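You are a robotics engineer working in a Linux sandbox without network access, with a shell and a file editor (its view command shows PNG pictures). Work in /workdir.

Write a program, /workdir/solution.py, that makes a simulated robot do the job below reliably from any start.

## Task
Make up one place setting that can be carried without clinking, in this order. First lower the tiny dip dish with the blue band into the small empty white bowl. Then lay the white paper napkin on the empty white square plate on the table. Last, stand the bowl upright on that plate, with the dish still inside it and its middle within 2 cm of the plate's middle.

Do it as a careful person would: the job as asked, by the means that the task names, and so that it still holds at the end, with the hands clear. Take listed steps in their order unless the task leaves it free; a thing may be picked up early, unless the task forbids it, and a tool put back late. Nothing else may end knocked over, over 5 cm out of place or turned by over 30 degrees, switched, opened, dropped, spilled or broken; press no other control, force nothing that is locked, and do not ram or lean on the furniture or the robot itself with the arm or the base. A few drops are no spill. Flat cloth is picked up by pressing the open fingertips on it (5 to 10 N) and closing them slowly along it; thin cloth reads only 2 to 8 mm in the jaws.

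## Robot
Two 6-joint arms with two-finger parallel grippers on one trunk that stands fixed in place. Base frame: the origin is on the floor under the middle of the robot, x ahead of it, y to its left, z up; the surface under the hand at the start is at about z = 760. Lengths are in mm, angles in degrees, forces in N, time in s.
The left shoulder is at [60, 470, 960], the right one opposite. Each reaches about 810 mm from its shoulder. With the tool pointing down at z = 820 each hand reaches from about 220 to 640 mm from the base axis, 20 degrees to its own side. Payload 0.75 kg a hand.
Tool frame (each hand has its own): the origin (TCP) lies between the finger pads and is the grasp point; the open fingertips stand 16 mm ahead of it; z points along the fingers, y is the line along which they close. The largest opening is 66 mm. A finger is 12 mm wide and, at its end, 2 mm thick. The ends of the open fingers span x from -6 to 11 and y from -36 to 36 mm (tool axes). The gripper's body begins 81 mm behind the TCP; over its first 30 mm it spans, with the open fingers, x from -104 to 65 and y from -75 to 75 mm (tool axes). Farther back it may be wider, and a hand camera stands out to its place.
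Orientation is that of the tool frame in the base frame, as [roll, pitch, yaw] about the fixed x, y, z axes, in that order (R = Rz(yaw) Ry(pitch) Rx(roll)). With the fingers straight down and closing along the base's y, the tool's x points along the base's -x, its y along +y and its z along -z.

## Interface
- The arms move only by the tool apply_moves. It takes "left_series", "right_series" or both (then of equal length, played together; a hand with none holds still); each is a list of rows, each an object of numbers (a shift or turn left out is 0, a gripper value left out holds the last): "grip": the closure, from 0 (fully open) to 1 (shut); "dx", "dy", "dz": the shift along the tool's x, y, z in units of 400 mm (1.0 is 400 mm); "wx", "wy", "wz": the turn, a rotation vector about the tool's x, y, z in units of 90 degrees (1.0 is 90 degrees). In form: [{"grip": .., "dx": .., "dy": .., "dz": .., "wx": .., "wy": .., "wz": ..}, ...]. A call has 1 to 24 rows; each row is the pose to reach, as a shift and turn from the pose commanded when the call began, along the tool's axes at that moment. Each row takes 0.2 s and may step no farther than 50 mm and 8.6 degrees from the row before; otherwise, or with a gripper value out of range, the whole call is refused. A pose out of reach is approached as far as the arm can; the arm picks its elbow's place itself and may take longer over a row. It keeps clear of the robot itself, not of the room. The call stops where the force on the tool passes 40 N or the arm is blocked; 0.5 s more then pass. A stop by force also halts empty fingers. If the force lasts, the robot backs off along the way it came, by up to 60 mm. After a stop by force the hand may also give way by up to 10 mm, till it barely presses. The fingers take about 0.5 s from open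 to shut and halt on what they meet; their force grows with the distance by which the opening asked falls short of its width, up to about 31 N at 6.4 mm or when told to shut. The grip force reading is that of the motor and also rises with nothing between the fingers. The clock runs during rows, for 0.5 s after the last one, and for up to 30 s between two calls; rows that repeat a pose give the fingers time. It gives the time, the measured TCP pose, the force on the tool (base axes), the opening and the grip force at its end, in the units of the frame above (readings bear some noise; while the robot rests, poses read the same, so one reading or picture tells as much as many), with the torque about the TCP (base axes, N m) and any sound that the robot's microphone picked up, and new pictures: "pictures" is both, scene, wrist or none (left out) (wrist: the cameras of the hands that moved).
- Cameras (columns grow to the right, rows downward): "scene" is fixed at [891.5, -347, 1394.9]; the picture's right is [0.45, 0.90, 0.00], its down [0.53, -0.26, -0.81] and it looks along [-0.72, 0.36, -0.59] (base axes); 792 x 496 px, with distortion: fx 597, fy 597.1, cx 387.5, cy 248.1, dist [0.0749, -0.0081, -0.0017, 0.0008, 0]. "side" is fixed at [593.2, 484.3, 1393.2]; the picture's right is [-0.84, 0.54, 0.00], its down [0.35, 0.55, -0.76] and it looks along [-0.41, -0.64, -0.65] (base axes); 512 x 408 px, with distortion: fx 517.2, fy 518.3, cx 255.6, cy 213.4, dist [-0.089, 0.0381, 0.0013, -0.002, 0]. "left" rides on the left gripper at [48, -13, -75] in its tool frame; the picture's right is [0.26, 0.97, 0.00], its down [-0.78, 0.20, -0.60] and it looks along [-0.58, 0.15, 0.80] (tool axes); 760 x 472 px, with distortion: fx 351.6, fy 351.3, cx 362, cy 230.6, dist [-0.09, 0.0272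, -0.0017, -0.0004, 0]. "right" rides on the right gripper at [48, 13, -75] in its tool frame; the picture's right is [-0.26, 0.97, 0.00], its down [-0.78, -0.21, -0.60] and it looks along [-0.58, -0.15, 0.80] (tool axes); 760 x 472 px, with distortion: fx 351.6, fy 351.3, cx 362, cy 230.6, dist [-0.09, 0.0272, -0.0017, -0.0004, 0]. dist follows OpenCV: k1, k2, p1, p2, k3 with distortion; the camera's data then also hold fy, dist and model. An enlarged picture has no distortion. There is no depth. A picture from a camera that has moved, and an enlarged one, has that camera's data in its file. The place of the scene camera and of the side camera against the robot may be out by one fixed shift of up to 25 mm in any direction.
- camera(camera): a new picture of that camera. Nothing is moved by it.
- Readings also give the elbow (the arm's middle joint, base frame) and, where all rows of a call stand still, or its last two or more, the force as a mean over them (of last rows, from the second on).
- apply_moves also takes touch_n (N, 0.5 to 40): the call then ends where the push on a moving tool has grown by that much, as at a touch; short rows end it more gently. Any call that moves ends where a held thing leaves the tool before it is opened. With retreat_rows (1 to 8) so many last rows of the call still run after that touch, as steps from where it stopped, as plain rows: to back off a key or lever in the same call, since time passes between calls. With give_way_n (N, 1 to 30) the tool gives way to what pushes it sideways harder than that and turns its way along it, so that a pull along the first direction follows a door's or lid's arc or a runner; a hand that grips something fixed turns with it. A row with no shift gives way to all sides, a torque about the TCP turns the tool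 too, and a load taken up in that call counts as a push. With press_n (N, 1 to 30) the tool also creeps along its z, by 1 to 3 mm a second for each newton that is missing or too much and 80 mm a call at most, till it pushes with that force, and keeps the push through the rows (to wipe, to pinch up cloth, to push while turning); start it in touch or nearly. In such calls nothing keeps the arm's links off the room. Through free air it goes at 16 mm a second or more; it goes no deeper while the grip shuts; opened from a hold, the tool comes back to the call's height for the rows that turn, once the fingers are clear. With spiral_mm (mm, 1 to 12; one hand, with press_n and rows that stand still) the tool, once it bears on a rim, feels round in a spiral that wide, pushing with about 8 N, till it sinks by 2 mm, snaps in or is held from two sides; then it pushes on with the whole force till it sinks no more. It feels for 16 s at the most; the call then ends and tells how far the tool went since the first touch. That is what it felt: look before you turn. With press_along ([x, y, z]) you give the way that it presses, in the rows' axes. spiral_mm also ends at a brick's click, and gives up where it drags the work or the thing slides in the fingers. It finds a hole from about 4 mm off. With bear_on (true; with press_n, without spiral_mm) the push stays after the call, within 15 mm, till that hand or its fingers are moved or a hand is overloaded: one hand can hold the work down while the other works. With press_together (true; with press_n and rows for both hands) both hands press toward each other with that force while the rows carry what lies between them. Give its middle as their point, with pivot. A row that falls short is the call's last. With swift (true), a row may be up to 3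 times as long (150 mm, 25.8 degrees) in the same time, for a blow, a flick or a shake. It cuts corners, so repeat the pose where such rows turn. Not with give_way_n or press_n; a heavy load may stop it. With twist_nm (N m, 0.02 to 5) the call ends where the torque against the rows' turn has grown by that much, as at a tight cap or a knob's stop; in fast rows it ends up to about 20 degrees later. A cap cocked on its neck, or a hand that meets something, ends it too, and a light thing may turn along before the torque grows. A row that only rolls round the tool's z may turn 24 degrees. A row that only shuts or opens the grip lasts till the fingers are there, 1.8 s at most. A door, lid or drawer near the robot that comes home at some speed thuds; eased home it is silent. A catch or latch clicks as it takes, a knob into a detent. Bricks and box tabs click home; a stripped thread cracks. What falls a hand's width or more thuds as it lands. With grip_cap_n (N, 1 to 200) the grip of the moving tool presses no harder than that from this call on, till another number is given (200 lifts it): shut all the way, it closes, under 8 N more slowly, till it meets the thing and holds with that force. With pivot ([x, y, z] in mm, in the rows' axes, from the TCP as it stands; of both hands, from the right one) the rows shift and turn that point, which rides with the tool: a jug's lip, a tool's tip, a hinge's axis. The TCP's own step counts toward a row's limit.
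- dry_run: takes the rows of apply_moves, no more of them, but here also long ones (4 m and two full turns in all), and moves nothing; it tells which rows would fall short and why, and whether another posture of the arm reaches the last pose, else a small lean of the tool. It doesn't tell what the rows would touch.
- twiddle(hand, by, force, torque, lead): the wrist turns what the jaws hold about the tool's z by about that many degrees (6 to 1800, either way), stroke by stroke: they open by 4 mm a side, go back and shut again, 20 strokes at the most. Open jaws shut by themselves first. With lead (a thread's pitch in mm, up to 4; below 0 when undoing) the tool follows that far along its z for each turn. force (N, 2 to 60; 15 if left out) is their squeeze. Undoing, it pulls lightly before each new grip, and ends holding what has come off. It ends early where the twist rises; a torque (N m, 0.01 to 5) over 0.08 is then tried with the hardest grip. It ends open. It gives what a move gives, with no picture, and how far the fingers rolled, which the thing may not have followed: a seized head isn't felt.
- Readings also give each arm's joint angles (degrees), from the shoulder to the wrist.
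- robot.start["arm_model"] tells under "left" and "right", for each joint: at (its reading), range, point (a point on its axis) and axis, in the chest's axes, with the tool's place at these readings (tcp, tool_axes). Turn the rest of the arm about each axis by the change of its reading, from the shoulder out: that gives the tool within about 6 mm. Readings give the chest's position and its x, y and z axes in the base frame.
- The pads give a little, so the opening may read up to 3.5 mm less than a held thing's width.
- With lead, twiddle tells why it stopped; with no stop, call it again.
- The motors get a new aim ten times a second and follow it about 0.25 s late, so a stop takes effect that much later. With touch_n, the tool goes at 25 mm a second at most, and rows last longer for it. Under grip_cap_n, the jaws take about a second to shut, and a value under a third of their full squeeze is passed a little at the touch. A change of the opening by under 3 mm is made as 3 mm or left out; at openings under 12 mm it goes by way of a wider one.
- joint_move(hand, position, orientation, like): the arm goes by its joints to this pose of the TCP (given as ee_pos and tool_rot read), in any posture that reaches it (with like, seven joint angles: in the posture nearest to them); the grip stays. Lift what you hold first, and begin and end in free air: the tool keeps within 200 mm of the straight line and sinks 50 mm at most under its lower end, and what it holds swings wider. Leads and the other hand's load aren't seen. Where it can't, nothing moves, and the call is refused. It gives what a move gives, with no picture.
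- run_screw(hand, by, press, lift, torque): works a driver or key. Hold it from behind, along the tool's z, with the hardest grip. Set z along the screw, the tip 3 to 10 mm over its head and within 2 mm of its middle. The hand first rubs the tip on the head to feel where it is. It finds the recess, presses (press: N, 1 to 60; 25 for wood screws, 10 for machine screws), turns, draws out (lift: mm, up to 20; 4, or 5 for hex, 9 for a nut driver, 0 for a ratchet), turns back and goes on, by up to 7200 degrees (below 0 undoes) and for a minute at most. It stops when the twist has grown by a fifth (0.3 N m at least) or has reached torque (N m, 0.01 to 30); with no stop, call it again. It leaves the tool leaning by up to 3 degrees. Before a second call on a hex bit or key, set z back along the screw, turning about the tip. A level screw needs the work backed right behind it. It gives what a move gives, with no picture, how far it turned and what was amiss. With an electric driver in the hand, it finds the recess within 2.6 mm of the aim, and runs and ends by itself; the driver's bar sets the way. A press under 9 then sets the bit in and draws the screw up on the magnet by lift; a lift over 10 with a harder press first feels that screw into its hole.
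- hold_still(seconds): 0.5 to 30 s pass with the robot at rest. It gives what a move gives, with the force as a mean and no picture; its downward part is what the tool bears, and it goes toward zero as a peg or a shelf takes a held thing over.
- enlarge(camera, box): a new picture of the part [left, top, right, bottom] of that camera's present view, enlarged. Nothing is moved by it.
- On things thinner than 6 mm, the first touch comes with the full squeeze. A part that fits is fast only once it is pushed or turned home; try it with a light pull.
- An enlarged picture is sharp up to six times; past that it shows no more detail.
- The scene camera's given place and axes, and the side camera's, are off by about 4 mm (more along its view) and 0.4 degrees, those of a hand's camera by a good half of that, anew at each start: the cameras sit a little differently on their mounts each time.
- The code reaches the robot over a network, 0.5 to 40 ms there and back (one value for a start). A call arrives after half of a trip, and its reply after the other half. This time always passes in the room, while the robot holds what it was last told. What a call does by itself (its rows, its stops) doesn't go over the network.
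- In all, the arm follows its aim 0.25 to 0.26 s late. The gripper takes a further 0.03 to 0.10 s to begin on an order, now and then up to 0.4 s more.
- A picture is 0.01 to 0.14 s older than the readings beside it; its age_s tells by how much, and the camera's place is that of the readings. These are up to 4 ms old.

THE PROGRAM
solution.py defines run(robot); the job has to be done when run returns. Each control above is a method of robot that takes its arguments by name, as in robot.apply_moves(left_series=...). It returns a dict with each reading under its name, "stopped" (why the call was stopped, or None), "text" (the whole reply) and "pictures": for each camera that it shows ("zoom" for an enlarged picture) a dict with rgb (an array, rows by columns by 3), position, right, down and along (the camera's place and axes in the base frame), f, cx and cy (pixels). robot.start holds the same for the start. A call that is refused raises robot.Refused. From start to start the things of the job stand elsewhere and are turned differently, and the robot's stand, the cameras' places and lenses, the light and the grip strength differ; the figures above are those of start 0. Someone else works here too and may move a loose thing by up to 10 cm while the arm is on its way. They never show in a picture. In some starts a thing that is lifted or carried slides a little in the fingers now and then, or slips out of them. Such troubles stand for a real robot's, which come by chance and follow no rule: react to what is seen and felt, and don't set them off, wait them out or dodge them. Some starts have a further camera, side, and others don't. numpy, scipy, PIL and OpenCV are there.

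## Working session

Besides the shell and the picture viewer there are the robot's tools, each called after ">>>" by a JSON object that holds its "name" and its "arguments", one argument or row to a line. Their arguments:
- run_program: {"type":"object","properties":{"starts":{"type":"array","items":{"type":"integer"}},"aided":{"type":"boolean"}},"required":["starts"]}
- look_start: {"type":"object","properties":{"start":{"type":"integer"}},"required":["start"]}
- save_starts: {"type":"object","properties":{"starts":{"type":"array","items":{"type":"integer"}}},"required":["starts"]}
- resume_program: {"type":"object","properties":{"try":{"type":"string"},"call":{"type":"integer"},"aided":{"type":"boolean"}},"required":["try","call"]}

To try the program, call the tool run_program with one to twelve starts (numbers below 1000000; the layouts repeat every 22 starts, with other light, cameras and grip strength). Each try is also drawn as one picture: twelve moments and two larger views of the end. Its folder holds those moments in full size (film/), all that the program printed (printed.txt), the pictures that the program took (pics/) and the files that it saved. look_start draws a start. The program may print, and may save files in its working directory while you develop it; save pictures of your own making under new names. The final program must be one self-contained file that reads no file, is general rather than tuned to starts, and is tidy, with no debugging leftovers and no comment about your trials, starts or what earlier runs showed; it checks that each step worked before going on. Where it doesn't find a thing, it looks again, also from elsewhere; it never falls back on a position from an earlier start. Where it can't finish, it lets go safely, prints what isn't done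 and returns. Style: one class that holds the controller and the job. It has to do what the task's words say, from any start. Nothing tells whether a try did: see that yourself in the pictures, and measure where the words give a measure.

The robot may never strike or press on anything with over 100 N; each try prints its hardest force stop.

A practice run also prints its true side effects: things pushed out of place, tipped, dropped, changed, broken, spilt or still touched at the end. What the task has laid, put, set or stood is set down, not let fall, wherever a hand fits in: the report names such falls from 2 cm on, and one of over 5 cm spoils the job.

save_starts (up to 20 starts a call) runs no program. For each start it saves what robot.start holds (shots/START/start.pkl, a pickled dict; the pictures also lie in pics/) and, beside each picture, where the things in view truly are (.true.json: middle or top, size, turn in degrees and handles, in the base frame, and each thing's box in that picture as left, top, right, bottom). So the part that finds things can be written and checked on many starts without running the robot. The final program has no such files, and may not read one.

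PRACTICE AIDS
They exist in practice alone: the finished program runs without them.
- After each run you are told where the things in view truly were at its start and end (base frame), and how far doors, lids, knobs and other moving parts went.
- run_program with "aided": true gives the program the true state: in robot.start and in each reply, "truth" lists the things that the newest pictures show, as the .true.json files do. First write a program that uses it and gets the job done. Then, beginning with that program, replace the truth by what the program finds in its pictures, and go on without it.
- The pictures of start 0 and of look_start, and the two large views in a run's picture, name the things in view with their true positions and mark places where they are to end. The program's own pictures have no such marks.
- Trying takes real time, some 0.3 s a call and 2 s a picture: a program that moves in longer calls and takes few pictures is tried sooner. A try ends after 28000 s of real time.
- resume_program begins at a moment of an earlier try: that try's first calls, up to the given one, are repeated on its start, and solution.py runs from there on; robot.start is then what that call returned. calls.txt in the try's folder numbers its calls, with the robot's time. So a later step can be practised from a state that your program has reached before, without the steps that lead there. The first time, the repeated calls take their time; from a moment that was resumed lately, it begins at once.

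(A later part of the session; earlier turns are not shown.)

```bash
cd /workdir && cat src/vision.py
```

```text
import cv2
import numpy as np
from scipy.spatial.transform import Rotation

TABLE = 760.0
UP = np.array([0.0, 0.0, 1.0])

# Height of each thing's rim over its foot, and its largest radius.
HEIGHT = {"dish": 30.0, "bowl": 57.0, "plate": 20.0, "napkin": 1.5}
RADIUS = {"dish": 42.5, "bowl": 54.0, "plate": 106.0, "napkin": 68.0}
# The inner and the outer circle that show as a rim's edges: radius, and depth under the rim's top.
RINGS = {"dish": ((40.6, 0.0), (42.4, 1.2)), "bowl": ((51.7, 0.0), (53.9, 0.6))}
NAPKIN_HALF = 48.5
PLATE_DEPTH = 10.5


def turn(vector):
    """Rotation matrix of a rotation vector in degrees."""
    return Rotation.from_rotvec(vector, degrees=True).as_matrix()


def turn_vector(matrix):
    return Rotation.from_matrix(matrix).as_rotvec(degrees=True)


def unit(vector):
    return vector / (np.linalg.norm(vector, axis=-1, keepdims=True) + 1e-12)


def level(vector):
    return np.array([vector[0], vector[1], 0.0])


def apart(a, b):
    return float(np.linalg.norm(level(a - b)))


def project(cam, points):
    """Pixels of points in the base frame; far outside for those not ahead."""
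    rel = np.atleast_2d(points) - cam["position"]
    depth = np.maximum(rel @ cam["along"], 1e-3)
    x, y = rel @ cam["right"] / depth, rel @ cam["down"] / depth
    k1, k2, p1, p2 = cam.get("dist", np.zeros(5))[:4]
    r2 = np.minimum(x * x + y * y, 2.0)
    gain = 1 + k1 * r2 + k2 * r2 * r2
    u = x * gain + 2 * p1 * x * y + p2 * (r2 + 2 * x * x)
    v = y * gain + 2 * p2 * x * y + p1 * (r2 + 2 * y * y)
    pixels = np.c_[cam["f"] * u + cam["cx"], cam.get("fy", cam["f"]) * v + cam["cy"]]
    return np.clip(pixels, -2e4, 2e4)


def rays(cam, pixels):
    """Directions in the base frame of the sight lines through pixels."""
    matrix = np.array([[cam["f"], 0, cam["cx"]], [0, cam.get("fy", cam["f"]), cam["cy"]], [0, 0, 1]])
    flat = cv2.undistortPoints(np.asarray(pixels, float).reshape(-1, 1, 2), matrix,
                               np.asarray(cam.get("dist", np.zeros(5)), float))[:, 0]
    return cam["along"] + flat[:, :1] * cam["right"] + flat[:, 1:] * cam["down"]


def onto_level(cam, pixels, z):
    way = rays(cam, pixels)
    return cam["position"] + way * ((z - cam["position"][2]) / np.minimum(way[:, 2:], -1e-3))


def sample(image, pixels):
    pixels = pixels.astype(np.float32)
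    return cv2.remap(image, pixels[..., 0], pixels[..., 1], cv2.INTER_LINEAR, borderMode=cv2.BORDER_REPLICATE)


def prepare(cam):
    """Adds to a picture its gradients, its noise level and masks of the usable and of the deep blue pixels."""
    cam = dict(cam)
    image = cv2.GaussianBlur(cam["rgb"].astype(np.float32), (0, 0), 0.9)
    cam["smooth"] = image
    cam["gx"] = cv2.Scharr(image, -1, 1, 0) / 32
    cam["gy"] = cv2.Scharr(image, -1, 0, 1) / 32
    cam["floor"] = 0.8 + 1.8 * float(np.median(np.hypot(cam["gx"].mean(2), cam["gy"].mean(2))))
    cam["white"] = float(np.percentile(image.mean(2), 90))
    blue = tint(image)
    cam["blue"] = cv2.dilate((blue > np.median(blue) + 0.11).astype(np.float32), np.ones((3, 3), np.uint8), iterations=2)
    free = np.zeros(image.shape[:2], np.uint8)
    free[3:-3, 3:-3] = 1
    cam["free"] = free
    return cam


def hide(cam, solids):
    """The picture without what lies behind convex sets of points."""
    cam = {key: value for key, value in cam.items() if key != "edges"}
    cam["free"] = cam["free"].copy()
    for solid in solids:
        cv2.fillConvexPoly(cam["free"], cv2.convexHull(project(cam, solid).astype(np.int32)), 0)
    return cam


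def turned(cam, spin, about):
    """The picture as taken by a camera that is turned about a point."""
    cam = {key: spin @ value if key in ("right", "down", "along") else value for key, value in cam.items()}
    return dict(cam, position=about + spin @ (cam["position"] - about))


def usable(cam, pixels):
    rows, cols = cam["free"].shape
    u, v = np.round(pixels).astype(int).T
    return cam["free"][np.clip(v, 0, rows - 1), np.clip(u, 0, cols - 1)] > 0


def outline(kind, count):
    """Rings of points on a thing's edges about its rim's middle, and their outward normals."""
    angle = (np.arange(count) + 0.5) * 2 * np.pi / count
    out = np.c_[np.cos(angle), np.sin(angle), np.zeros(count)]
    if kind in RINGS:
        return [out * radius - UP * depth for radius, depth in RINGS[kind]], out
    if kind == "plate":
        waves = np.cos(np.outer(angle, [4, 8, 12, 16])) @ [-0.051, 0.012, -0.0044, 0.002]
        points = out * (98.7 * (1 + waves))[:, None]
        return [points], unit(np.cross(np.roll(points, -1, 0) - np.roll(points, 1, 0), UP))
    side = np.round(angle / (np.pi / 2)) * np.pi / 2
    normals = np.c_[np.cos(side), np.sin(side), np.zeros(count)]
    return [NAPKIN_HALF * (normals + np.cross(UP, normals) * ((angle - side) / (np.pi / 4))[:, None])], normals


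def edge_points(cam):
    """Sharp edges of a picture: pixels, unit normals and weights."""
    if "edges" not in cam:
        gx, gy = cam["gx"], cam["gy"]
        xx, yy, xy = (gx * gx).mean(2), (gy * gy).mean(2), (gx * gy).mean(2)
        size = np.sqrt(xx + yy)
        broad = np.hypot(cv2.GaussianBlur(gx.mean(2), (0, 0), 3), cv2.GaussianBlur(gy.mean(2), (0, 0), 3))
        sharp = size - broad
        v, u = np.nonzero((sharp > 0.5 * cam["floor"]) & (cam["free"] > 0))
        angle = 0.5 * np.arctan2(2 * xy[v, u], xx[v, u] - yy[v, u])
        pixels, normals = np.c_[u, v].astype(float), np.c_[np.cos(angle), np.sin(angle)]
        ahead, behind = (size[tuple(np.round(pixels + sign * normals).astype(int).T[::-1])] for sign in (1, -1))
        keep = (size[v, u] >= ahead) & (size[v, u] >= behind)
        strength = sharp[v, u][keep] ** 2
        cam["edges"] = pixels[keep], normals[keep], strength / (strength + cam["floor"] ** 2)
    return cam["edges"]


def candidates(cam, kind, guess, reach, scales, most=5):
    """Likely rim middles and turns within reach of a guess, by votes of the edges seen from above."""
    cell = 2.0
    blur = {"dish": 1.0, "bowl": 1.1, "plate": 1.5, "napkin": 1.7}[kind]
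    pad = int(RADIUS[kind] * max(scales) / cell) + 3
    half = int(reach / cell) + pad
    pixels, normals, weights = edge_points(cam)
    here = onto_level(cam, pixels, guess[2])
    step = (onto_level(cam, pixels + normals[:, ::-1] * [-1, 1], guess[2]) - here)[:, :2] / cell
    index = np.round((here[:, :2] - guess[:2]) / cell).astype(int) + half
    length = np.linalg.norm(step, axis=1)
    keep = ((index >= 0) & (index <= 2 * half)).all(1) & (length < 4)
    if kind == "bowl":
        keep &= cam["blue"][tuple(pixels.astype(int).T[::-1])] == 0
    angle = 2 * np.arctan2(step[keep, 0], -step[keep, 1])
    field = np.zeros((2 * half + 1, 2 * half + 1, 2), np.float32)
    np.add.at(field, (index[keep, 1], index[keep, 0]),
              np.c_[np.cos(angle), np.sin(angle)] * (weights * length)[keep, None])
    field = cv2.GaussianBlur(field, (0, 0), blur) * blur * 2.5
    field /= np.maximum(1.0, np.linalg.norm(field, axis=2, keepdims=True))
    rings, outward = outline(kind, 120)
    points = np.mean(rings, axis=0)
    best = np.full((2 * (half - pad) + 1,) * 2, -1.0, np.float32)
    choice = np.zeros(best.shape + (2,))
    for scale in scales:
        for yaw in (0,) if kind in RINGS else range(0, 90, 6):
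            spin = turn(UP * yaw)
            at = np.round(points @ spin.T * scale / cell).astype(int) + pad
            angle = 2 * (np.arctan2(outward[:, 1], outward[:, 0]) + np.radians(yaw))
            template = np.zeros((2 * pad + 1, 2 * pad + 1, 2), np.float32)
            np.add.at(template, (at[:, 1], at[:, 0]), np.c_[np.cos(angle), np.sin(angle)] / len(points))
            votes = cv2.matchTemplate(field, template, cv2.TM_CCORR)
            choice[votes > best] = scale, yaw
            best = np.maximum(best, votes)
    found = []
    for _ in range(most):
        row, col = np.unravel_index(np.argmax(best), best.shape)
        if best[row, col] < 0.08:
            break
        scale, yaw = choice[row, col]
        middle = guess + cell * np.array([col - half + pad, row - half + pad, 0])
        found.append((cam["position"] + (middle - cam["position"]) / scale, turn(UP * yaw)))
        cv2.circle(best, (int(col), int(row)), 5, -1.0, -1)
    return found


def edge_offsets(cam, kind, pixels, normals, span):
    """For each place on an outline, how far along its normal the best edge lies, and how clear that is.

    pixels holds one row of places for each ring; the rings of a rim are looked for together.
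    """
    steps = np.linspace(-2 * span - 1, 2 * span + 1, 41)
    line = (pixels[:, :, None] + normals[:, None] * steps[:, None]).reshape(-1, len(steps), 2)
    gx, gy = (sample(cam[key], line).reshape(*pixels.shape[:2], len(steps), 3) for key in ("gx", "gy"))
    nx, ny = normals[:, :1, None], normals[:, 1:, None]
    across, along = gx * nx + gy * ny, gy * nx - gx * ny
    strength = np.sqrt((across ** 2).mean(3)) - 2 * np.sqrt((along ** 2).mean(3))
    if kind == "dish":
        # Into the blue band red falls most, and out of it red gains most or all colours fall.
        strength[0] = np.minimum(strength[0], np.maximum(across[0, ..., 2], 0) - across[0, ..., 0])
        strength[1] *= np.where(across[1, ..., 0] > across[1, ..., 2], 0.7, 0.1)
    if kind == "bowl":
        # The rim's top is lighter than the wall inside it, and mostly than what lies outside.
        strength[0] *= across[0].mean(2) > 0
        strength[1] *= np.where(across[1].mean(2) < 0, 1.0, 0.4)
        strength *= 1 - sample(cam["blue"], line).reshape(strength.shape)
    strength = np.maximum(strength, 0)
    total = (strength / (strength + 2 * cam["floor"])).sum(0)
    peak = np.zeros(total.shape, bool)
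    peak[:, 1:-1] = (total[:, 1:-1] >= total[:, :-2]) & (total[:, 1:-1] > total[:, 2:])
    merit = peak * total * np.exp(-0.5 * (steps / span) ** 2)
    each, pick = np.arange(len(merit)), np.clip(merit.argmax(1), 1, len(steps) - 2)
    low, top, high = (total[each, pick + k] for k in (-1, 0, 1))
    shift = np.clip(0.5 * (high - low) / np.maximum(2 * top - low - high, 1e-6), -0.5, 0.5)
    power = (strength[:, each, pick] ** 2).sum(0)
    return steps[pick] + shift * (steps[1] - steps[0]), (merit.max(1) > 0) * power / (power + cam["floor"] ** 2)


def fit(cam, kind, middle, axes, slack, tilt_slack, span=3.0, spin_slack=20.0):
    """Fits a thing's outline to a picture. The slacks (mm, degrees) bound the trust in the guess."""
    rings, outward = outline(kind, 96)
    points, tangents = rings[0], np.cross(UP, outward)
    per_mm = cam["f"] / np.linalg.norm(middle - cam["position"])
    rough = max(0.7, per_mm * (2.5 if kind == "napkin" else 0.4))
    trust = 1 / np.r_[np.broadcast_to(slack, 3), np.broadcast_to(tilt_slack, 2), 1e-3 if kind in RINGS else spin_slack]

    def frame(state):
        return axes @ turn([state[3], state[4], 0]) @ turn(UP * state[5])

    def seen_at(state, local=points):
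        return project(cam, middle + axes @ state[:3] + local @ frame(state).T)

    state = np.zeros(6)
    for width in np.maximum(span * per_mm * np.array([1, 1, 0.7, 0.5, 0.35, 0.25, 0.2, 0.2]), 1.3 * rough):
        pixels = seen_at(state)
        normals = unit(seen_at(state, points + tangents) - pixels)[:, ::-1] * [-1, 1]
        normals *= np.sign(((seen_at(state, points + outward) - pixels) * normals).sum(1))[:, None]
        shown = usable(cam, pixels)
        offsets, clear = edge_offsets(cam, kind, np.array([seen_at(state, ring) for ring in rings]), normals, width)
        slopes = np.stack([((seen_at(state + 0.1 * e) - pixels) * normals).sum(1) / 0.1 for e in np.eye(6)], 1)
        change = np.zeros(6)
        for _ in range(3):
            miss = offsets - slopes @ change
            weight = shown * clear / (1 + (miss / (0.6 * width)) ** 2) / (3 * rough) ** 2
            normal = slopes.T @ (slopes * weight[:, None]) + np.diag(trust ** 2)
            change = np.linalg.solve(normal, slopes.T @ (weight * offsets) - trust ** 2 * state)
        state = state + change
    hits = shown * clear * np.exp(-0.5 * ((offsets - slopes @ change) / rough) ** 2)
    return {"kind": kind, "middle": middle + axes @ state[:3], "axes": frame(state), "shown": shown.mean(),
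            "score": hits.sum() / max(shown.sum(), 0.45 * len(shown)), "pixels": pixels, "hits": hits}


def tint(colours):
    """How much bluer than red colours are."""
    return (colours[..., 2] - colours[..., 0]) / (colours[..., 2] + colours[..., 0] + 20)


def blueness(cam, thing):
    """How much bluer the outer edge of a round thing is than its inside, in its bluer third."""
    angle = np.linspace(0, 2 * np.pi, 48, endpoint=False)
    out = np.c_[np.cos(angle), np.sin(angle), 0 * angle] @ thing["axes"].T
    radius = RADIUS[thing["kind"]]
    pixels = np.stack([project(cam, thing["middle"] + out * (radius + d)) for d in (-12, -2, -1, 0, 1, 2.5)], 1)
    blue = tint(sample(cam["smooth"], pixels))
    gain = (blue[:, 1:].max(1) - blue[:, 0])[usable(cam, pixels[:, 2])]
    return float(np.percentile(gain, 80)) if len(gain) else 0.0


def finger_solids(position, axes, opening):
    """Convex point sets, a little oversize, that hold the two fingers."""
    # Sections of a finger: place along the tool's z, extent along its x, and thickness.
    sections = np.array([[-70, -30, 26, 60], [-42, -24, 22, 30], [-20, -17, 15, 15], [17.5, -8, 7.5, 4]])
    sections = np.array([np.interp(np.linspace(0, 3, 13), range(4), column) for column in sections.T]).T
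    return [np.array([[x, sign * (opening / 2 + y), z] for z, back, front, thick in sections
                      for x in (back, 0, front) for y in (-1.5, thick)]) @ axes.T + position for sign in (1, -1)]


def vessel_solid(vessel):
    """A convex point set, a little oversize, that holds a dish or a bowl."""
    out = outline(vessel["kind"], 24)[1] * (RADIUS[vessel["kind"]] + 3)
    depth = UP * HEIGHT[vessel["kind"]]
    points = np.vstack([out + UP * 2, 0.85 * out - 0.6 * depth, 0.55 * out - depth])
    return vessel["middle"] + points @ vessel["axes"].T


def inside(cam, thing, low, high):
    """Colours of a thing's face between two shares of its outline, and the share of sharp edges there."""
    ring = outline(thing["kind"], 40)[0][-1]
    depth = 0.4 * HEIGHT[thing["kind"]] * (thing["kind"] == "plate")
    points = np.vstack([ring * share - UP * depth for share in np.linspace(low, high, 6)])
    pixels = project(cam, thing["middle"] + points @ thing["axes"].T)
    pixels = pixels[usable(cam, pixels)][None]
    if pixels.shape[1] < 10:
        return np.zeros((1, 3)), 1.0
    slope = np.hypot(sample(cam["gx"], pixels).mean(2), sample(cam["gy"], pixels).mean(2))
    return sample(cam["smooth"], pixels)[0], float((slope > 2.5 * cam["floor"]).mean())


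def belief(cam, thing, empty=True):
    """How well a fitted outline and what lies inside it agree with the looks of its kind, from 0 to 1."""
    colours, busy = inside(cam, thing, 0.15, 0.75)
    grey = colours.mean(1)
    merit = thing["score"] * min(1.0, np.median(grey) / (0.65 * cam["white"])) ** 2
    if empty:
        merit *= (1 - busy) ** 2
    if thing["kind"] == "dish":
        merit *= np.clip(blueness(cam, thing) / 0.06, 0.3, 1)
    if thing["kind"] == "plate" and empty:
        merit *= np.clip(2 - np.ptp(np.percentile(tint(colours), [10, 90])) / 0.035, 0.3, 1)
    if thing["kind"] == "napkin":
        weakest_side = np.roll(thing["hits"], 12).reshape(4, -1).mean(1).min()
        shading = np.ptp(np.percentile(grey, [10, 90])) / (np.median(grey) + 10)
        merit *= min(1.0, 0.5 + 1.5 * weakest_side) * np.clip(1.6 - shading / 0.25, 0.3, 1)
    return float(merit)


def spot(cam, kind, guess, reach, rise, tilt_slack, empty=False):
    """The things of a kind that a picture may show within reach of a guess and within rise of its height.

    The likeliest comes first.
    """
    height = cam["position"][2] - guess[2]
    count = 1 + int(2 * rise / (0.035 * height))
    scales = height / (height + rise * (2 * np.arange(count) + 1 - count) / count)
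    things = [fit(cam, kind, middle, axes, (20, 20, 0.7 * rise), tilt_slack)
              for middle, axes in candidates(cam, kind, guess, reach, scales)]
    things = [dict(thing, belief=belief(cam, thing, empty)) for thing in things
              if abs(thing["middle"][2] - guess[2]) < 1.6 * rise]
    return sorted(things, key=lambda thing: -thing["belief"])


def glimpse(cam, kind, guess, axes, reach):
    """A bowl or a plate near a guess, where a held thing hides the most of it; None if too little of it shows."""
    guesses = [guess] + [middle for middle, _ in candidates(cam, kind, guess, reach, (0.97, 1.03), 2)]
    thing = max((fit(cam, kind, middle, axes, (8, 8, 3), 1.0, spin_slack=1.5) for middle in guesses),
                key=lambda thing: thing["score"])
    return thing if thing["hits"].mean() > max(0.5 * thing["shown"], 0.1) else None


def dish_inside(cam, bowl):
    """The dish that a picture shows in a bowl, or None."""
    leans = [turn(UP * way) @ [lean, 0, 0] for lean, step in ((0, 360), (14, 60), (30, 40)) for way in range(0, 360, step)]
    dishes = [fit(cam, "dish", bowl["middle"] - UP * 13, turn(lean) @ bowl["axes"], 5, 10, span=4) for lean in leans]
    dish = max(dishes, key=lambda thing: thing["score"])
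    inside_bowl = apart(dish["middle"], bowl["middle"]) < 20
    return dish if inside_bowl and dish["score"] > 0.45 and blueness(cam, dish) > 0.04 else None


def paper_on(cam, plate):
    """The middle of what is warmer in colour than the plate's glaze, and its size as a share of the napkin's."""
    cell = 2.0
    grid = np.stack(np.meshgrid(*[np.arange(-110, 111, cell)] * 2, [0.0]), -1).reshape(-1, 3)
    ring = outline("plate", 360)[0][0]
    share = np.linalg.norm(grid, axis=1) / np.linalg.norm(ring, axis=1)[
        np.degrees(np.arctan2(grid[:, 1], grid[:, 0])).astype(int)]
    points = plate["middle"] + (grid - np.outer(np.clip(2 - 2 * share, 0, 1), UP * PLATE_DEPTH)) @ plate["axes"].T
    pixels = project(cam, points)
    blue = tint(sample(cv2.GaussianBlur(cam["smooth"], (0, 0), 1.5), pixels[None])[0])
    face = usable(cam, pixels) & (share < 0.94)
    glaze = np.percentile(blue[face & (share > 0.8)], 60)
    side = int(np.sqrt(len(grid)))
    paper = (face & (blue < glaze - 0.025)).reshape(side, side).astype(np.uint8)
    count, labels = cv2.connectedComponents(cv2.morphologyEx(paper, cv2.MORPH_OPEN, np.ones((5, 5), np.uint8)))
    if count < 2:
        return plate["middle"], 0.0
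    patch = labels.ravel() == 1 + np.argmax(np.bincount(labels.ravel())[1:])
    return points[patch].mean(0), patch.sum() * (cell / 2 / NAPKIN_HALF) ** 2
```

```bash
cd /workdir && cat src/arm.py src/dev.py; cat tools/sm tools/lg tools/mk
```

```text
SHOULDER = {"left": np.array([60.0, 470.0, 960.0]), "right": np.array([60.0, -470.0, 960.0])}
# The way along the tool's y in which its camera sees best.
CAMERA_SIDE = {"left": 1.0, "right": -1.0}
FULL_OPENING = 66.0
FINGERTIP = 16.0
WRIST_TO_TCP = 200.0
WRIST_REACH = 585.0
ROW_KEYS = ("dx", "dy", "dz", "wx", "wy", "wz")
# Degrees by which each joint sags and by which friction holds it back; the shoulder's grow with the wrist's reach.
SAG = np.array([0.0, 0.0, 0.0, -0.3, 0.08, -0.08, 0.0])
FRICTION = np.array([0.15, 0.3, 0.0, 0.3, 0.16, 0.3, 0.15])
SAG_PER_MM = np.array([0, -0.003, 0, 0, 0, 0, 0])
FRICTION_PER_MM = np.array([0, 0.0019, 0, 0, 0, 0, 0])
# Degrees by which a held thing bends each joint, for each mm that the joint lowers the tool in a degree.
GIVE = {"dish": 0.015, "bowl": 0.04, "napkin": 0.0}


def lean_of(axes):
    """How far a thing's upright is from the vertical, in degrees."""
    return float(np.degrees(np.arccos(np.clip(axes[2, 2], -1, 1))))


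def swing(start, end):
    """The smallest rotation that takes one unit vector to another."""
    axis = np.cross(start, end)
    return turn(unit(axis) * np.degrees(np.arctan2(np.linalg.norm(axis), start @ end)))


def twist(start, end):
    """Shift and turn from one pose to another, in base axes."""
    return np.r_[end[0] - start[0], turn_vector(end[1] @ start[1].T)]


def moved(pose, change):
    return pose[0] + change[:3], turn(change[3:]) @ pose[1]


def tool_axes(hand, heading, tilt):
    """Fingers down, closing along a heading and pointing that way by tilt."""
    z = heading * np.sin(np.radians(tilt)) - UP * np.cos(np.radians(tilt))
    y = CAMERA_SIDE[hand] * unit(heading - z * (heading @ z))
    return np.c_[np.cross(y, z), y, z]


def unrolled(hand, position, z):
    """Tool axes with the fingers along z and the wrist's last joint in the middle of its range."""
    x = -unit(level(position - SHOULDER[hand]))
    return swing(-UP, z) @ np.c_[x, np.cross(-UP, x), -UP]


def path(hand, start, end, step):
    """Poses along a straight line; the wrist rolls the way that keeps it within its range."""
    first, last = (turn_vector(unrolled(hand, p, axes[:, 2]).T @ axes)[2] for p, axes in (start, end))
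    change = twist(start, end)
    count = int(max(np.linalg.norm(change[:3]) / step,
                    max(np.linalg.norm(change[3:]), abs(last - first)) / min(7.5, 1 + step / 4))) + 1
    poses = []
    for share in np.arange(1, count + 1) / count:
        position = start[0] + change[:3] * share
        z = unit(start[1][:, 2] * (1 - share) + end[1][:, 2] * share)
        poses.append((position, unrolled(hand, position, z) @ turn(UP * (first + (last - first) * share))))
    return poses


def kinematics(model, joints):
    """The tool's pose at joint angles, and its shift and turn for a degree of each joint."""
    frame, shift, lines = np.eye(3), np.zeros(3), []
    for axis, point, change in zip(np.array(model["axis"]), np.array(model["point"]), joints - model["at"]):
        lines.append((frame @ axis, frame @ point + shift))
        spin = turn(axis * change)
        frame, shift = frame @ spin, shift + frame @ (point - spin @ point)
    tcp = frame @ model["tcp"] + shift
    slopes = np.array([np.r_[np.radians(np.cross(axis, tcp - point)), axis] for axis, point in lines]).T
    return (tcp, frame), slopes


def joints_after(model, joints, change):
    """The joint angles at which the tool is shifted and turned by a small change."""
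    goal = moved(kinematics(model, joints)[0], change)
    for _ in range(3):
        pose, slopes = kinematics(model, joints)
        joints = joints + np.linalg.solve(slopes.T @ slopes + 1e-3 * np.eye(len(joints)), slopes.T @ twist(pose, goal))
    return joints


def within_reach(hand, position, axes):
    """The position, drawn towards the shoulder as far as the arm's length demands."""
    wrist = position - axes[:, 2] * WRIST_TO_TCP - SHOULDER[hand]
    excess = np.linalg.norm(wrist[:2]) - np.sqrt(max(WRIST_REACH ** 2 - wrist[2] ** 2, 0))
    return position - unit(level(wrist)) * max(excess, 0)


import pickle, time, functools
np.set_printoptions(precision=1,suppress=True,linewidth=220)
NM={'dish':'dip dish','bowl':'small bowl','plate':'plate at the table edge','napkin':'paper napkin'}
LOG=open('log.txt','w'); MOV=open('mov.txt','w')
def log(*a): print(*a,file=LOG,flush=True)
class Spy:
    def __init__(s,robot):
        s.r=robot; s.start=robot.start; s.Refused=robot.Refused; s.truth={}; s.upd(robot.start); s.n=0; s.t=0
    def upd(s,rep):
        for t in rep.get('truth') or []: s.truth[t['name']]=t
    def __getattr__(s,name):
        def call(**kw):
            rep=getattr(s.r,name)(**kw); s.upd(rep); s.n+=1; s.t=rep.get('t',s.t)
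            if rep.get('stopped') and 'as much as was asked' not in rep['stopped']: log('   STOP',s.n,rep['stopped'][:150])
            for l in rep['text'].split('\n'):
                if 'sound' in l or 'heard' in l or 'microphone' in l: log('   SOUND',s.n,l[:120])
            return rep
        return call
    def tr(s,k):
        t=s.truth.get(NM[k])
        if not t: return ''
        if k=='napkin': return f"T:{np.array(t['centre']).astype(int)} top {t.get('top_z')} open {t.get('lies_open')}"
        return f"T:{k} {np.array(t['centre']).astype(int)} tilt {t.get('tilt')}"
COUNT=[0]; CUR=[None]
def keep(cam,tag,*things):
    COUNT[0]+=1; name='%02d_%s'%(COUNT[0],tag); s=CUR[0]
    im=cam['rgb'][:,:,::-1].copy()
    for f in things:
        for p,h,u in zip(f['pixels'],f['hits'],usable(cam,f['pixels'])):
            if u: cv2.circle(im,(int(p[0]*8),int(p[1]*8)),10,(0,int(255*h),int(255*(1-h))),-1,cv2.LINE_AA,3)
    cv2.imwrite(name+'.jpg',im)
    c={k:v for k,v in cam.items() if k not in('smooth','gx','gy','edges','free','rgb','blue')}
    pickle.dump(dict(cam=c,png=cv2.imencode('.jpg',cam['rgb'],[1,97])[1],free=np.packbits(cam['free']),truth=dict(s.robot.truth),things=[{k:v for k,v in t.items() if k!='cam'} for t in things],pose=s.pose(),opening=s.opening(),hand=s.hand,place=dict(s.place)),open(name+'.pkl','wb'))
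    return name
FITS=[]
_fit=fit
def fit(cam,*a,**k):
    f=_fit(cam,*a,**k); FITS.append((cam,f)); return f
def flush():
    groups={}
    for cam,f in FITS: groups.setdefault((id(cam['rgb']),f['kind']),[]).append((cam,f))
    FITS.clear()
    for (_,kind),g in groups.items():
        cam,f=max(g,key=lambda cf:cf[1].get('b',cf[1]['score'])); s=CUR[0]
        name=keep(cam,cam.get('name','h')+'_'+kind,f)
        log(f"   {name} b{f.get('b',0):.2f} s{f['score']:.2f} v{f['shown']:.2f}",f['middle'],'lean %.1f'%lean_of(f['axes']),s.robot.tr(kind))
_belief=belief
def belief(cam,f,e):
    f['b']=_belief(cam,f,e); return f['b']
_paper=paper_on
def paper_on(cam,plate):
    r=_paper(cam,plate); log('   paper',r[0]-plate['middle'],'size %.2f'%r[1],CUR[0].robot.tr('napkin'),CUR[0].robot.tr('plate')); return r
class Dev(PlaceSetting):
    def picture(s,name=None):
        flush(); cam=PlaceSetting.picture(s,name); cam['name']=name or s.hand[0]; return cam
    def setback(s,what,*lost):
        flush(); log('!!!! SETBACK',what[:110],lost); return PlaceSetting.setback(s,what,*lost)
    def follow(s,goals,**k):
        q0=s.joints(); PlaceSetting.follow(s,goals,**k); e=twist((goals[-1][0],goals[-1][1]),s.pose())
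        print(s.robot.n,s.hand[0],s.held and s.held['kind'],k.get('step',35),int(k.get('free',True)),int(s.anchored[s.hand]),'D%d'%apart(s.pose()[0],SHOULDER[s.hand]),'dq2 %.1f'%(s.joints()-q0)[1],'err %.1f %.1f %.1f'%(e[:3]@unit(level(s.pose()[0]-SHOULDER[s.hand])),e[:3]@np.cross(UP,unit(level(s.pose()[0]-SHOULDER[s.hand]))),e[2]),'ms %.2f %.2f'%(s.more_sag[s.hand][1],s.more_friction[s.hand][1]),file=MOV,flush=True)
    def play(s,*a,**k):
        flush(); return PlaceSetting.play(s,*a,**k)
def traced(name):
    inner=getattr(PlaceSetting,name)
    def call(s,*a,**k):
        flush(); arg=' '.join(x if isinstance(x,str) else x['kind'] if isinstance(x,dict) else '' for x in a)
        if name in('nest_dish','lay_napkin','stand_bowl','recover','set_aside','take','take_napkin','lower_dish','level_dish','lower_bowl','spread','survey','release'): log(f'[{s.robot.n} t{s.robot.t:.0f}] {s.hand} {name} {arg}')
        r=inner(s,*a,**k)
        if name in('touch_down','rim_in_fingers'): log('   ',name,np.array(r,float),'w',s.opening())
        if name=='look_at_held': log('    held',s.held['middle'],100*s.held['upright'],'gf',s.readings[s.hand+'_gripper_force'])
        if name=='has_moved' and r: flush(); log('    MOVED',arg,s.place[a[0]])
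        if name=='take_napkin': log('    napkin w',s.opening())
        if name=='survey': flush(); log('   ',s.place)
        return r
    setattr(Dev,name,call)
for n in('nest_dish','lay_napkin','stand_bowl','recover','set_aside','take','take_napkin','lower_dish','level_dish','lower_bowl','spread','survey','release','touch_down','rim_in_fingers','look_at_held','has_moved'): traced(n)
def run(robot):
    s=CUR[0]=Dev(Spy(robot)); t=time.time()
    s.run(); flush(); log('END',s.done,s.robot.t,'real %.0f'%(time.time()-t))
    if 'plate' in s.place:
        cam=robot.start['pictures']['scene']; p=s.place['plate']; u,v=project(cam,p)[0]; w=150*cam['f']/np.linalg.norm(cam['position']-p); H,W=cam['rgb'].shape[:2]
        cv2.imwrite('end.jpg',s.robot.enlarge(camera='scene',box=[int(max(0,u-w)),int(max(0,v-w*.7)),int(min(W-1,u+w)),int(min(H-1,v+w*.6))])['pictures']['zoom']['rgb'][:,:,::-1])
        log('FINAL',*[s.robot.tr(k) for k in NM])
    s.use('left'); s.travel(np.array([250,330,1150.]),tool_axes('left',np.array([0,-1.,0]),0),66); s.move(np.array([250,330,1200.]),tool_axes('left',np.array([1.,0,0]),75))
#!/usr/bin/env python3
"""one-line-per-event summary of dev logs"""
import sys,re,glob
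for d in sorted(sum([glob.glob(a) for a in sys.argv[1:]],[])):
    out=[]; last=''
    try: L=open(d+'/log.txt').read().split('\n')
    except OSError: print(d,'no log'); continue
    for i,l in enumerate(L):
        l=re.sub(r'\s+',' ',l).strip().replace('[ ','[')
        m=re.match(r'\[(\d+) t\d+\] (\w)\w+ (\w+) ?(.*)',l)
        if m:
            n=m.group(3)
            if n in('take','take_napkin','level_dish','set_aside','survey'): out.append('%s:%s%s@%s'%(m.group(2),n.replace('take_napkin','take'),' '+m.group(4)[:1] if n.startswith('take') else '',m.group(1)))
        elif 'SETBACK' in l: out.append('!!'+l[13:70].replace('stopped in row','row'))
        elif 'SOUND' in l or 'MOVED' in l: out.append(l[:50] if 'SOUND' in l else 'MOVED')
        elif l.startswith('rim_in'): out.append('d%s'%re.findall(r'[\d.]+',l)[1].split('.')[0])
        elif l.startswith('touch_down'): out.append('td%.0f'%float(l.split()[1]))
        elif l.startswith('paper'): m=re.match(r'paper \[(\S+) (\S+) .*size (\S+)',l); out.append('paper(%s,%s,%s)'%m.groups())
        elif re.match(r'\d+_[lr]_dish',l) and i and re.search(r'_[lr]_bowl b0\.[4-9]',L[i-1]) and re.search(r' s0\.[5-9]',l): out.append('tilt'+re.search(r'lean (\d+)',l).group(1)+'/'+(re.search(r'tilt (\d+)',l) or ['','?'])[1])
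        elif l.startswith('END'): out.append(l.replace('True','T').replace('False','F'))
        elif l.startswith('FINAL') and 'T:' in l: out.append(l.replace('T:','').replace('FINAL',''))
    print(d[5:],' '.join(out))
#!/bin/bash
sed -e 's/spread.*//' -e 's/  */ /g' -e 's/\[ /[/g' -e 's/\.0\([],]\)/\1/g' -e 's/; the commanded pose.*//' -e 's/the force on the tool changed by as much as was asked/touch/' "$@" | cut -c1-210
#!/bin/bash
cd /workdir
if [ "$1" = final ]; then cat src/vision.py src/arm.py src/job.py > solution.py; else cat src/vision.py src/arm.py src/job.py src/dev.py > solution.py; fi
python3 -m py_compile solution.py && (python3 -m pyflakes solution.py 2>/dev/null; true)
```

```bash
cd /workdir && sed -n 288,305p src/job.py; ls runs; tools/sm 'runs/020*'; ls runs/020*5*; tools/lg runs/020*_5/log.txt
```

```text
    def has_moved(self, kind):
        """Whether the fixed cameras show the marked thing elsewhere; its place then follows."""
        for name, middle in self.marks.items():
            cam = self.picture(name)
            things = spot(cam, kind, middle, 130, 8, 1.0)
            if things and things[0]["belief"] > 0.4:
                shift = level(onto_level(cam, project(cam, things[0]["middle"]), middle[2])[0] - middle)
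                if np.linalg.norm(shift) < 7:
                    return False
                self.place[kind] = self.place[kind] + shift
                self.marks = {other: place + shift for other, place in self.marks.items()}
                return True
        return False

    def look_at_held(self):
        """Measures how the dish or the bowl sits in the fingers. Returns the picture without it."""
        cam, (position, axes), kind = self.picture(), self.pose(), self.held["kind"]
003_start0
004_start0
005_start0
006_start0
006_start1
006_start2
006_start6
007_start2
008_start2
009_start0
009_start2
009_start3
009_start6
009_start7
009_start8
010_start0
010_start2
011_start3
012_start0
012_start11
012_start14
012_start3
012_start8
012_start9
013_start11
013_start14
014_start0
014_start14
015_start0
015_start14
016_start2
016_start3
017_start0
017_start14
018_start11
018_start14
018_start2
018_start20
018_start3
018_start4
018_start8
018_start9
019_start10
019_start14
019_start2
019_start20
019_start3
019_start9
020_start1
020_start17
020_start4
020_start5
020_start1 r:survey@0 l:take b@8 d16 d17 l:set_aside@16 td1 r:take d@30 d14 d10 d11 d15 d15 tilt17/16 l:level_dish@53 tilt21/16 tilt3/6 r:take n@69 td-2 td-1 paper(11.9,-1.2,0.89) tilt6/6 r:take b@96 d13 d9 d9 td1 tilt2/1 END [T, T, T] 189.4 real 380  dish [412 -199 795] tilt 1 bowl [412 -199 797] tilt 0 plate [407 -201 770] tilt 0 [416 -204 772] top 789.0 open 0.89
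020_start17 r:survey@0 l:take b@8 d12 d14 l:set_aside@16 td-4 r:take d@30 d14 d13 d9 d15 d9 tilt1/0 r:take n@60 td-8 td-3 paper(-0.9,4.3,0.92) tilt2/0 r:take b@87 d13 d16 d18 td1 tilt2/0 END [T, T, T] 174.9 real 376  dish [299 -151 795] tilt 0 bowl [299 -151 797] tilt 0 plate [302 -152 770] tilt 0 [300 -149 772] top 798.0 open 0.92
020_start4 r:survey@0 r:take d@12 d12 d9 d12 d13 d11 tilt1/3 r:take n@44 td-7 td-4 paper(8.5,2.6,0.74) tilt2/3 r:take b@71 d11 d17 d24 td8 tilt51/0 END [T, T, T] 133.3 real 290  dish [351 -439 795] tilt 0 bowl [351 -439 797] tilt 0 plate [345 -442 770] tilt 0 [352 -440 771] top 783.0 open 0.84
020_start5 r:survey@0 l:take b@8 d9 d14 l:set_aside@17 td7 r:take d@30 d14 d12 d14 d14 d16 tilt13/14 l:level_dish@53 tilt20/14 tilt2/3 r:take n@69 td-6 td-5 paper(10.8,2.7,0.93) tilt3/3 r:take b@98 d13 d18 d19 td1 tilt2/0 r:take b@123 d13 d18 d15 td-2 tilt2/0 END [T, T, T] 215.5 real 452  dish [350 -158 795] tilt 0 bowl [350 -158 797] tilt 0 plate [355 -153 770] tilt 0 [365 -148 772] top 789.0 open 0.94
01_scene_bowl.jpg
01_scene_bowl.pkl
02_side_bowl.jpg
02_side_bowl.pkl
03_scene_dish.jpg
03_scene_dish.pkl
04_side_dish.jpg
04_side_dish.pkl
05_scene_napkin.jpg
05_scene_napkin.pkl
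06_side_napkin.jpg
06_side_napkin.pkl
07_scene_plate.jpg
07_scene_plate.pkl
08_side_plate.jpg
08_side_plate.pkl
09_l_bowl.jpg
09_l_bowl.pkl
10_l_dish.jpg
10_l_dish.pkl
11_l_bowl.jpg
11_l_bowl.pkl
12_l_bowl.jpg
12_l_bowl.pkl
13_l_bowl.jpg
13_l_bowl.pkl
14_r_bowl.jpg
14_r_bowl.pkl
15_r_dish.jpg
15_r_dish.pkl
16_scene_bowl.jpg
16_scene_bowl.pkl
17_side_bowl.jpg
17_side_bowl.pkl
18_r_dish.jpg
18_r_dish.pkl
19_r_dish.jpg
19_r_dish.pkl
20_r_dish.jpg
20_r_dish.pkl
21_r_dish.jpg
21_r_dish.pkl
22_scene_bowl.jpg
22_scene_bowl.pkl
23_r_dish.jpg
23_r_dish.pkl
24_scene_bowl.jpg
24_scene_bowl.pkl
25_r_dish.jpg
25_r_dish.pkl
26_r_bowl.jpg
26_r_bowl.pkl
27_r_dish.jpg
27_r_dish.pkl
28_r_bowl.jpg
28_r_bowl.pkl
29_l_bowl.jpg
29_l_bowl.pkl
30_l_dish.jpg
30_l_dish.pkl
31_l_bowl.jpg
31_l_bowl.pkl
32_l_dish.jpg
32_l_dish.pkl
33_l_bowl.jpg
33_l_bowl.pkl
34_l_dish.jpg
34_l_dish.pkl
35_r_plate.jpg
35_r_plate.pkl
36_scene_plate.jpg
36_scene_plate.pkl
37_side_plate.jpg
37_side_plate.pkl
38_r_napkin.jpg
38_r_napkin.pkl
39_r_napkin.jpg
39_r_napkin.pkl
40_r_napkin.jpg
40_r_napkin.pkl
41_scene_plate.jpg
41_scene_plate.pkl
42_scene_plate.jpg
42_scene_plate.pkl
43_scene_plate.jpg
43_scene_plate.pkl
44_r_plate.jpg
44_r_plate.pkl
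45_r_plate.jpg
45_r_plate.pkl
46_r_bowl.jpg
46_r_bowl.pkl
47_scene_plate.jpg
47_scene_plate.pkl
48_side_plate.jpg
48_side_plate.pkl
49_r_bowl.jpg
49_r_bowl.pkl
50_r_dish.jpg
50_r_dish.pkl
51_r_dish.jpg
51_r_dish.pkl
52_r_bowl.jpg
52_r_bowl.pkl
53_r_bowl.jpg
53_r_bowl.pkl
54_r_bowl.jpg
54_r_bowl.pkl
55_scene_plate.jpg
55_scene_plate.pkl
56_r_bowl.jpg
56_r_bowl.pkl
57_scene_plate.jpg
57_scene_plate.pkl
58_r_plate.jpg
58_r_plate.pkl
59_scene_plate.jpg
59_scene_plate.pkl
60_r_plate.jpg
60_r_plate.pkl
61_r_bowl.jpg
61_r_bowl.pkl
62_scene_plate.jpg
62_scene_plate.pkl
63_side_plate.jpg
63_side_plate.pkl
64_r_bowl.jpg
64_r_bowl.pkl
65_r_dish.jpg
65_r_dish.pkl
66_r_dish.jpg
66_r_dish.pkl
67_r_bowl.jpg
67_r_bowl.pkl
68_r_bowl.jpg
68_r_bowl.pkl
69_r_bowl.jpg
69_r_bowl.pkl
70_scene_plate.jpg
70_scene_plate.pkl
71_r_bowl.jpg
71_r_bowl.pkl
72_scene_plate.jpg
72_scene_plate.pkl
73_r_plate.jpg
73_r_plate.pkl
74_scene_plate.jpg
74_scene_plate.pkl
75_r_plate.jpg
75_r_plate.pkl
76_r_bowl.jpg
76_r_bowl.pkl
77_r_dish.jpg
77_r_dish.pkl
calls.txt
end.jpg
film
film.png
log.txt
mov.txt
pics
printed.txt
solution.pysed: can't read runs/020*_5/log.txt: No such file or directory
```

```bash
cd /workdir && tools/lg runs/020_start5/log.txt | sed -n '1,200p' | grep -v 'scene_\|side_' | cut -c1-150; cat runs/020_start5/printed.txt | head -30
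```

```text
[0 t0] right survey 
 {'bowl': array([405.3, 131.9, 817. ]), 'dish': array([587.2, -183.5, 790. ]), 'napkin': array([436.8, -379.6, 761.5]), 'plate': array([359.8, -140.6,
[6 t10] left nest_dish 
 09_l_bowl b0.80 s0.80 v0.79 [418.9 109.8 822.8] lean 2.5 T:bowl [417 119 788] tilt 0
[8 t20] left take bowl
 10_l_dish b0.00 s0.31 v0.79 [424.5 118.8 813.6] lean 36.3 T:dish [589 -200 775] tilt 0
 11_l_bowl b0.88 s0.88 v0.73 [419. 117.9 820.3] lean 0.6 T:bowl [417 119 788] tilt 0
 12_l_bowl b0.00 s0.75 v0.69 [419.7 118.6 820.5] lean 0.4 T:bowl [417 119 788] tilt 0
 rim_in_fingers [1.7 9.6] w 21.1
 13_l_bowl b0.00 s0.87 v0.54 [424.8 121.9 857.7] lean 3.3 T:bowl [424 120 822] tilt 2
 rim_in_fingers [2. 14.3] w 3.9
 held [4. 48.9 15.3] [6.3 25.8 -96.4] gf 32.8
[17 t30] left set_aside 
 touch_down 7.229936853031859 w 3.9
[20 t36] left release 
[22 t40] left nest_dish 
 14_r_bowl b0.91 s0.91 v0.83 [411.5 51.8 818.1] lean 1.6 T:bowl [409 39 788] tilt 0
 15_r_dish b0.00 s0.21 v0.84 [405.9 46.4 801.9] lean 29.1 T:dish [589 -200 775] tilt 0
 18_r_dish b0.91 s0.91 v0.98 [593. -203.4 794.7] lean 0.4 T:dish [589 -200 775] tilt 0
[30 t51] right take dish
 19_r_dish b0.85 s0.85 v0.72 [590.3 -200.3 794.5] lean 1.9 T:dish [589 -200 775] tilt 0
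 20_r_dish b0.00 s0.80 v0.68 [589.7 -199.4 796.1] lean 0.3 T:dish [589 -200 775] tilt 0
 rim_in_fingers [1.6 14.9] w 24.2
 21_r_dish b0.00 s0.88 v0.54 [595.7 -202.8 824.2] lean 1.1 T:dish [594 -204 804] tilt 3
 rim_in_fingers [0.4 12.9] w 2.1
 held [6.6 -39.5 12.7] [1.2 -24.6 -96.9] gf 33.2
[39 t60] right lower_dish 
 23_r_dish b0.00 s0.91 v0.54 [482.1 -49.1 825.4] lean 1.9 T:dish [481 -52 804] tilt 3
 rim_in_fingers [0.3 14.6] w 2.1
 held [6.4 -39.7 11.4] [3.9 -25.1 -96.7] gf 32.7
 25_r_dish b0.00 s0.89 v0.54 [409.7 49.5 860.6] lean 0.2 T:dish [410 46 840] tilt 2
 rim_in_fingers [0.4 14.2] w 2.1
 held [6.4 -39.4 11.9] [3.5 -25.5 -96.6] gf 33.1
 26_r_bowl b0.00 s0.39 v0.19 [408.2 44.5 820.6] lean 0.2 T:bowl [409 39 788] tilt 0
 27_r_dish b0.00 s0.95 v0.54 [409.9 43.1 833.9] lean 0.8 T:dish [411 40 812] tilt 2
 rim_in_fingers [0.7 16.5] w 2.1
 held [6.9 -38.8 10.1] [4.2 -26.7 -96.3] gf 32.8
 28_r_bowl b0.00 s0.39 v0.22 [408. 43.6 818.3] lean 0.0 T:bowl [409 39 788] tilt 0
[47 t71] right release 
[49 t75] right nest_dish 
 29_l_bowl b0.85 s0.85 v0.84 [407.9 35.4 819.9] lean 0.9 T:bowl [406 41 788] tilt 0
 30_l_dish b0.00 s0.88 v0.85 [406.6 36.7 806.5] lean 13.2 T:dish [402 41 789] tilt 14
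[53 t82] left level_dish bowl dish
 31_l_bowl b0.78 s0.78 v0.38 [404.7 38.6 817.9] lean 0.2 T:bowl [406 41 788] tilt 0
 32_l_dish b0.00 s0.73 v0.36 [400.8 37.3 803.3] lean 20.6 T:dish [402 41 789] tilt 14
[59 t99] left nest_dish 
 33_l_bowl b0.86 s0.86 v0.86 [406.2 40.8 821.6] lean 1.2 T:bowl [406 41 788] tilt 0
 34_l_dish b0.00 s0.91 v0.94 [407.9 40.3 808. ] lean 2.8 T:dish [407 42 787] tilt 3
[62 t105] left lay_napkin 
 35_r_plate b0.89 s0.89 v0.81 [368.7 -140.8 781.2] lean 1.4 T:plate [363 -151 770] tilt 0
 38_r_napkin b0.68 s0.74 v0.91 [441.3 -395.2 763.3] lean 0.0 T:[440 -390 761] top 764.0 open 1.0
[69 t114] right take_napkin napkin
 39_r_napkin b0.00 s0.76 v0.72 [437.7 -390.3 763.2] lean 0.1 T:[440 -390 761] top 764.0 open 1.0
 40_r_napkin b0.00 s0.74 v0.69 [438.3 -389.8 763.4] lean 0.1 T:[440 -390 761] top 764.0 open 1.0
 touch_down -6.194121801957522 w 31.6
 napkin w 1.5
[80 t133] right 
 touch_down -5.029978245569964 w 1.5
[89 t153] right lay_napkin 
 paper [10.8 2.7 -10.2] size 0.93 T:[365 -151 772] top 802.0 open 0.88 T:plate [355 -153 770] tilt 0
 44_r_plate b0.75 s0.75 v0.86 [356.9 -147.7 783.6] lean 2.1 T:plate [355 -153 770] tilt 0
[92 t156] right stand_bowl 
 45_r_plate b0.72 s0.72 v0.89 [354.4 -139.2 783. ] lean 0.5 T:plate [355 -153 770] tilt 0
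 46_r_bowl b0.24 s0.24 v1.00 [384.1 -122.9 824.4] lean 0.2 T:bowl [406 41 788] tilt 0
 49_r_bowl b0.88 s0.88 v0.82 [406.2 54.1 821.4] lean 3.3 T:bowl [406 41 788] tilt 0
 50_r_dish b0.00 s0.85 v0.83 [404.9 47.8 804.3] lean 3.0 T:dish [407 42 787] tilt 3
[98 t160] right take bowl
 51_r_dish b0.00 s0.85 v0.83 [404.9 47.8 804.3] lean 3.0 T:dish [407 42 787] tilt 3
 52_r_bowl b0.86 s0.86 v0.73 [406.6 47.2 817.6] lean 0.3 T:bowl [406 41 788] tilt 0
 53_r_bowl b0.00 s0.83 v0.69 [406.7 45.9 818.4] lean 0.1 T:bowl [406 41 788] tilt 0
 rim_in_fingers [3.1 13.3] w 21.1
 54_r_bowl b0.00 s0.75 v0.54 [412. 45.5 859. ] lean 2.4 T:bowl [413 44 825] tilt 2
 rim_in_fingers [0.5 18. ] w 2.5
 held [6.7 -50.2 11. ] [3.9 -24.9 -96.8] gf 32.9
[107 t170] right lower_bowl 
 56_r_bowl b0.00 s0.69 v0.54 [355.4 -135.3 858.2] lean 2.0 T:bowl [358 -139 824] tilt 1
 rim_in_fingers [0.3 19. ] w 2.5
 held [5.9 -50.7 11.4] [2.1 -27.7 -96.1] gf 32.7
 58_r_plate b0.00 s0.22 v0.10 [350.9 -150.7 778.8] lean 0.0 T:plate [355 -153 770] tilt 0
 touch_down 1.4567921926301324 w 2.5
[114 t179] right release 
[116 t183] right stand_bowl 
 60_r_plate b0.68 s0.68 v0.73 [353.6 -151.8 782.4] lean 1.3 T:plate [355 -153 770] tilt 0
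 61_r_bowl b0.77 s0.77 v1.00 [357. -138. 826.7] lean 1.6 T:bowl [357 -139 797] tilt 0
 64_r_bowl b0.84 s0.84 v0.89 [353.7 -137.1 824.1] lean 0.9 T:bowl [357 -139 797] tilt 0
 65_r_dish b0.00 s0.87 v0.99 [353.2 -137. 812.5] lean 2.4 T:dish [357 -139 795] tilt 0
[123 t187] right take bowl
 66_r_dish b0.00 s0.87 v0.99 [353.2 -137. 812.5] lean 2.4 T:dish [357 -139 795] tilt 0
 67_r_bowl b0.81 s0.81 v0.72 [358.2 -133.5 825.7] lean 0.4 T:bowl [357 -139 797] tilt 0
 68_r_bowl b0.00 s0.77 v0.69 [357.7 -134.3 827. ] lean 0.1 T:bowl [357 -139 797] tilt 0
 rim_in_fingers [3. 13.6] w 21.3
 69_r_bowl b0.00 s0.84 v0.51 [358.3 -132.7 854.4] lean 1.1 T:bowl [360 -136 821] tilt 0
 rim_in_fingers [0.9 18.1] w 2.5
 held [0.7 -50.3 10.7] [1.3 -24.8 -96.9] gf 33.3
[132 t197] right lower_bowl 
 71_r_bowl b0.00 s0.76 v0.52 [351.4 -153.8 855.1] lean 1.1 T:bowl [352 -157 824] tilt 1
 rim_in_fingers [0.3 15.1] w 2.5
 held [1.1 -51.2 13.1] [-0.3 -23.6 -97.2] gf 32.5
 73_r_plate b0.00 s0.20 v0.10 [353.5 -149.7 786.5] lean 0.1 T:plate [355 -153 770] tilt 0
 touch_down -2.174203940854568 w 2.5
[139 t205] right release 
[141 t209] right stand_bowl 
 75_r_plate b0.75 s0.75 v0.90 [351.5 -150.6 781.6] lean 1.5 T:plate [355 -153 770] tilt 0
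 76_r_bowl b0.68 s0.68 v1.00 [348.1 -157.1 823.4] lean 1.0 T:bowl [350 -158 797] tilt 0
 77_r_dish b0.00 s0.98 v1.00 [349.9 -159.6 813.2] lean 2.7 T:dish [350 -158 795] tilt 0
END [True, True, True] 215.5 real 452
FINAL T:dish [350 -158 795] tilt 0 T:bowl [350 -158 797] tilt 0 T:plate [355 -153 770] tilt 0 T:[365 -148 772] top 789.0 open 0.94
```

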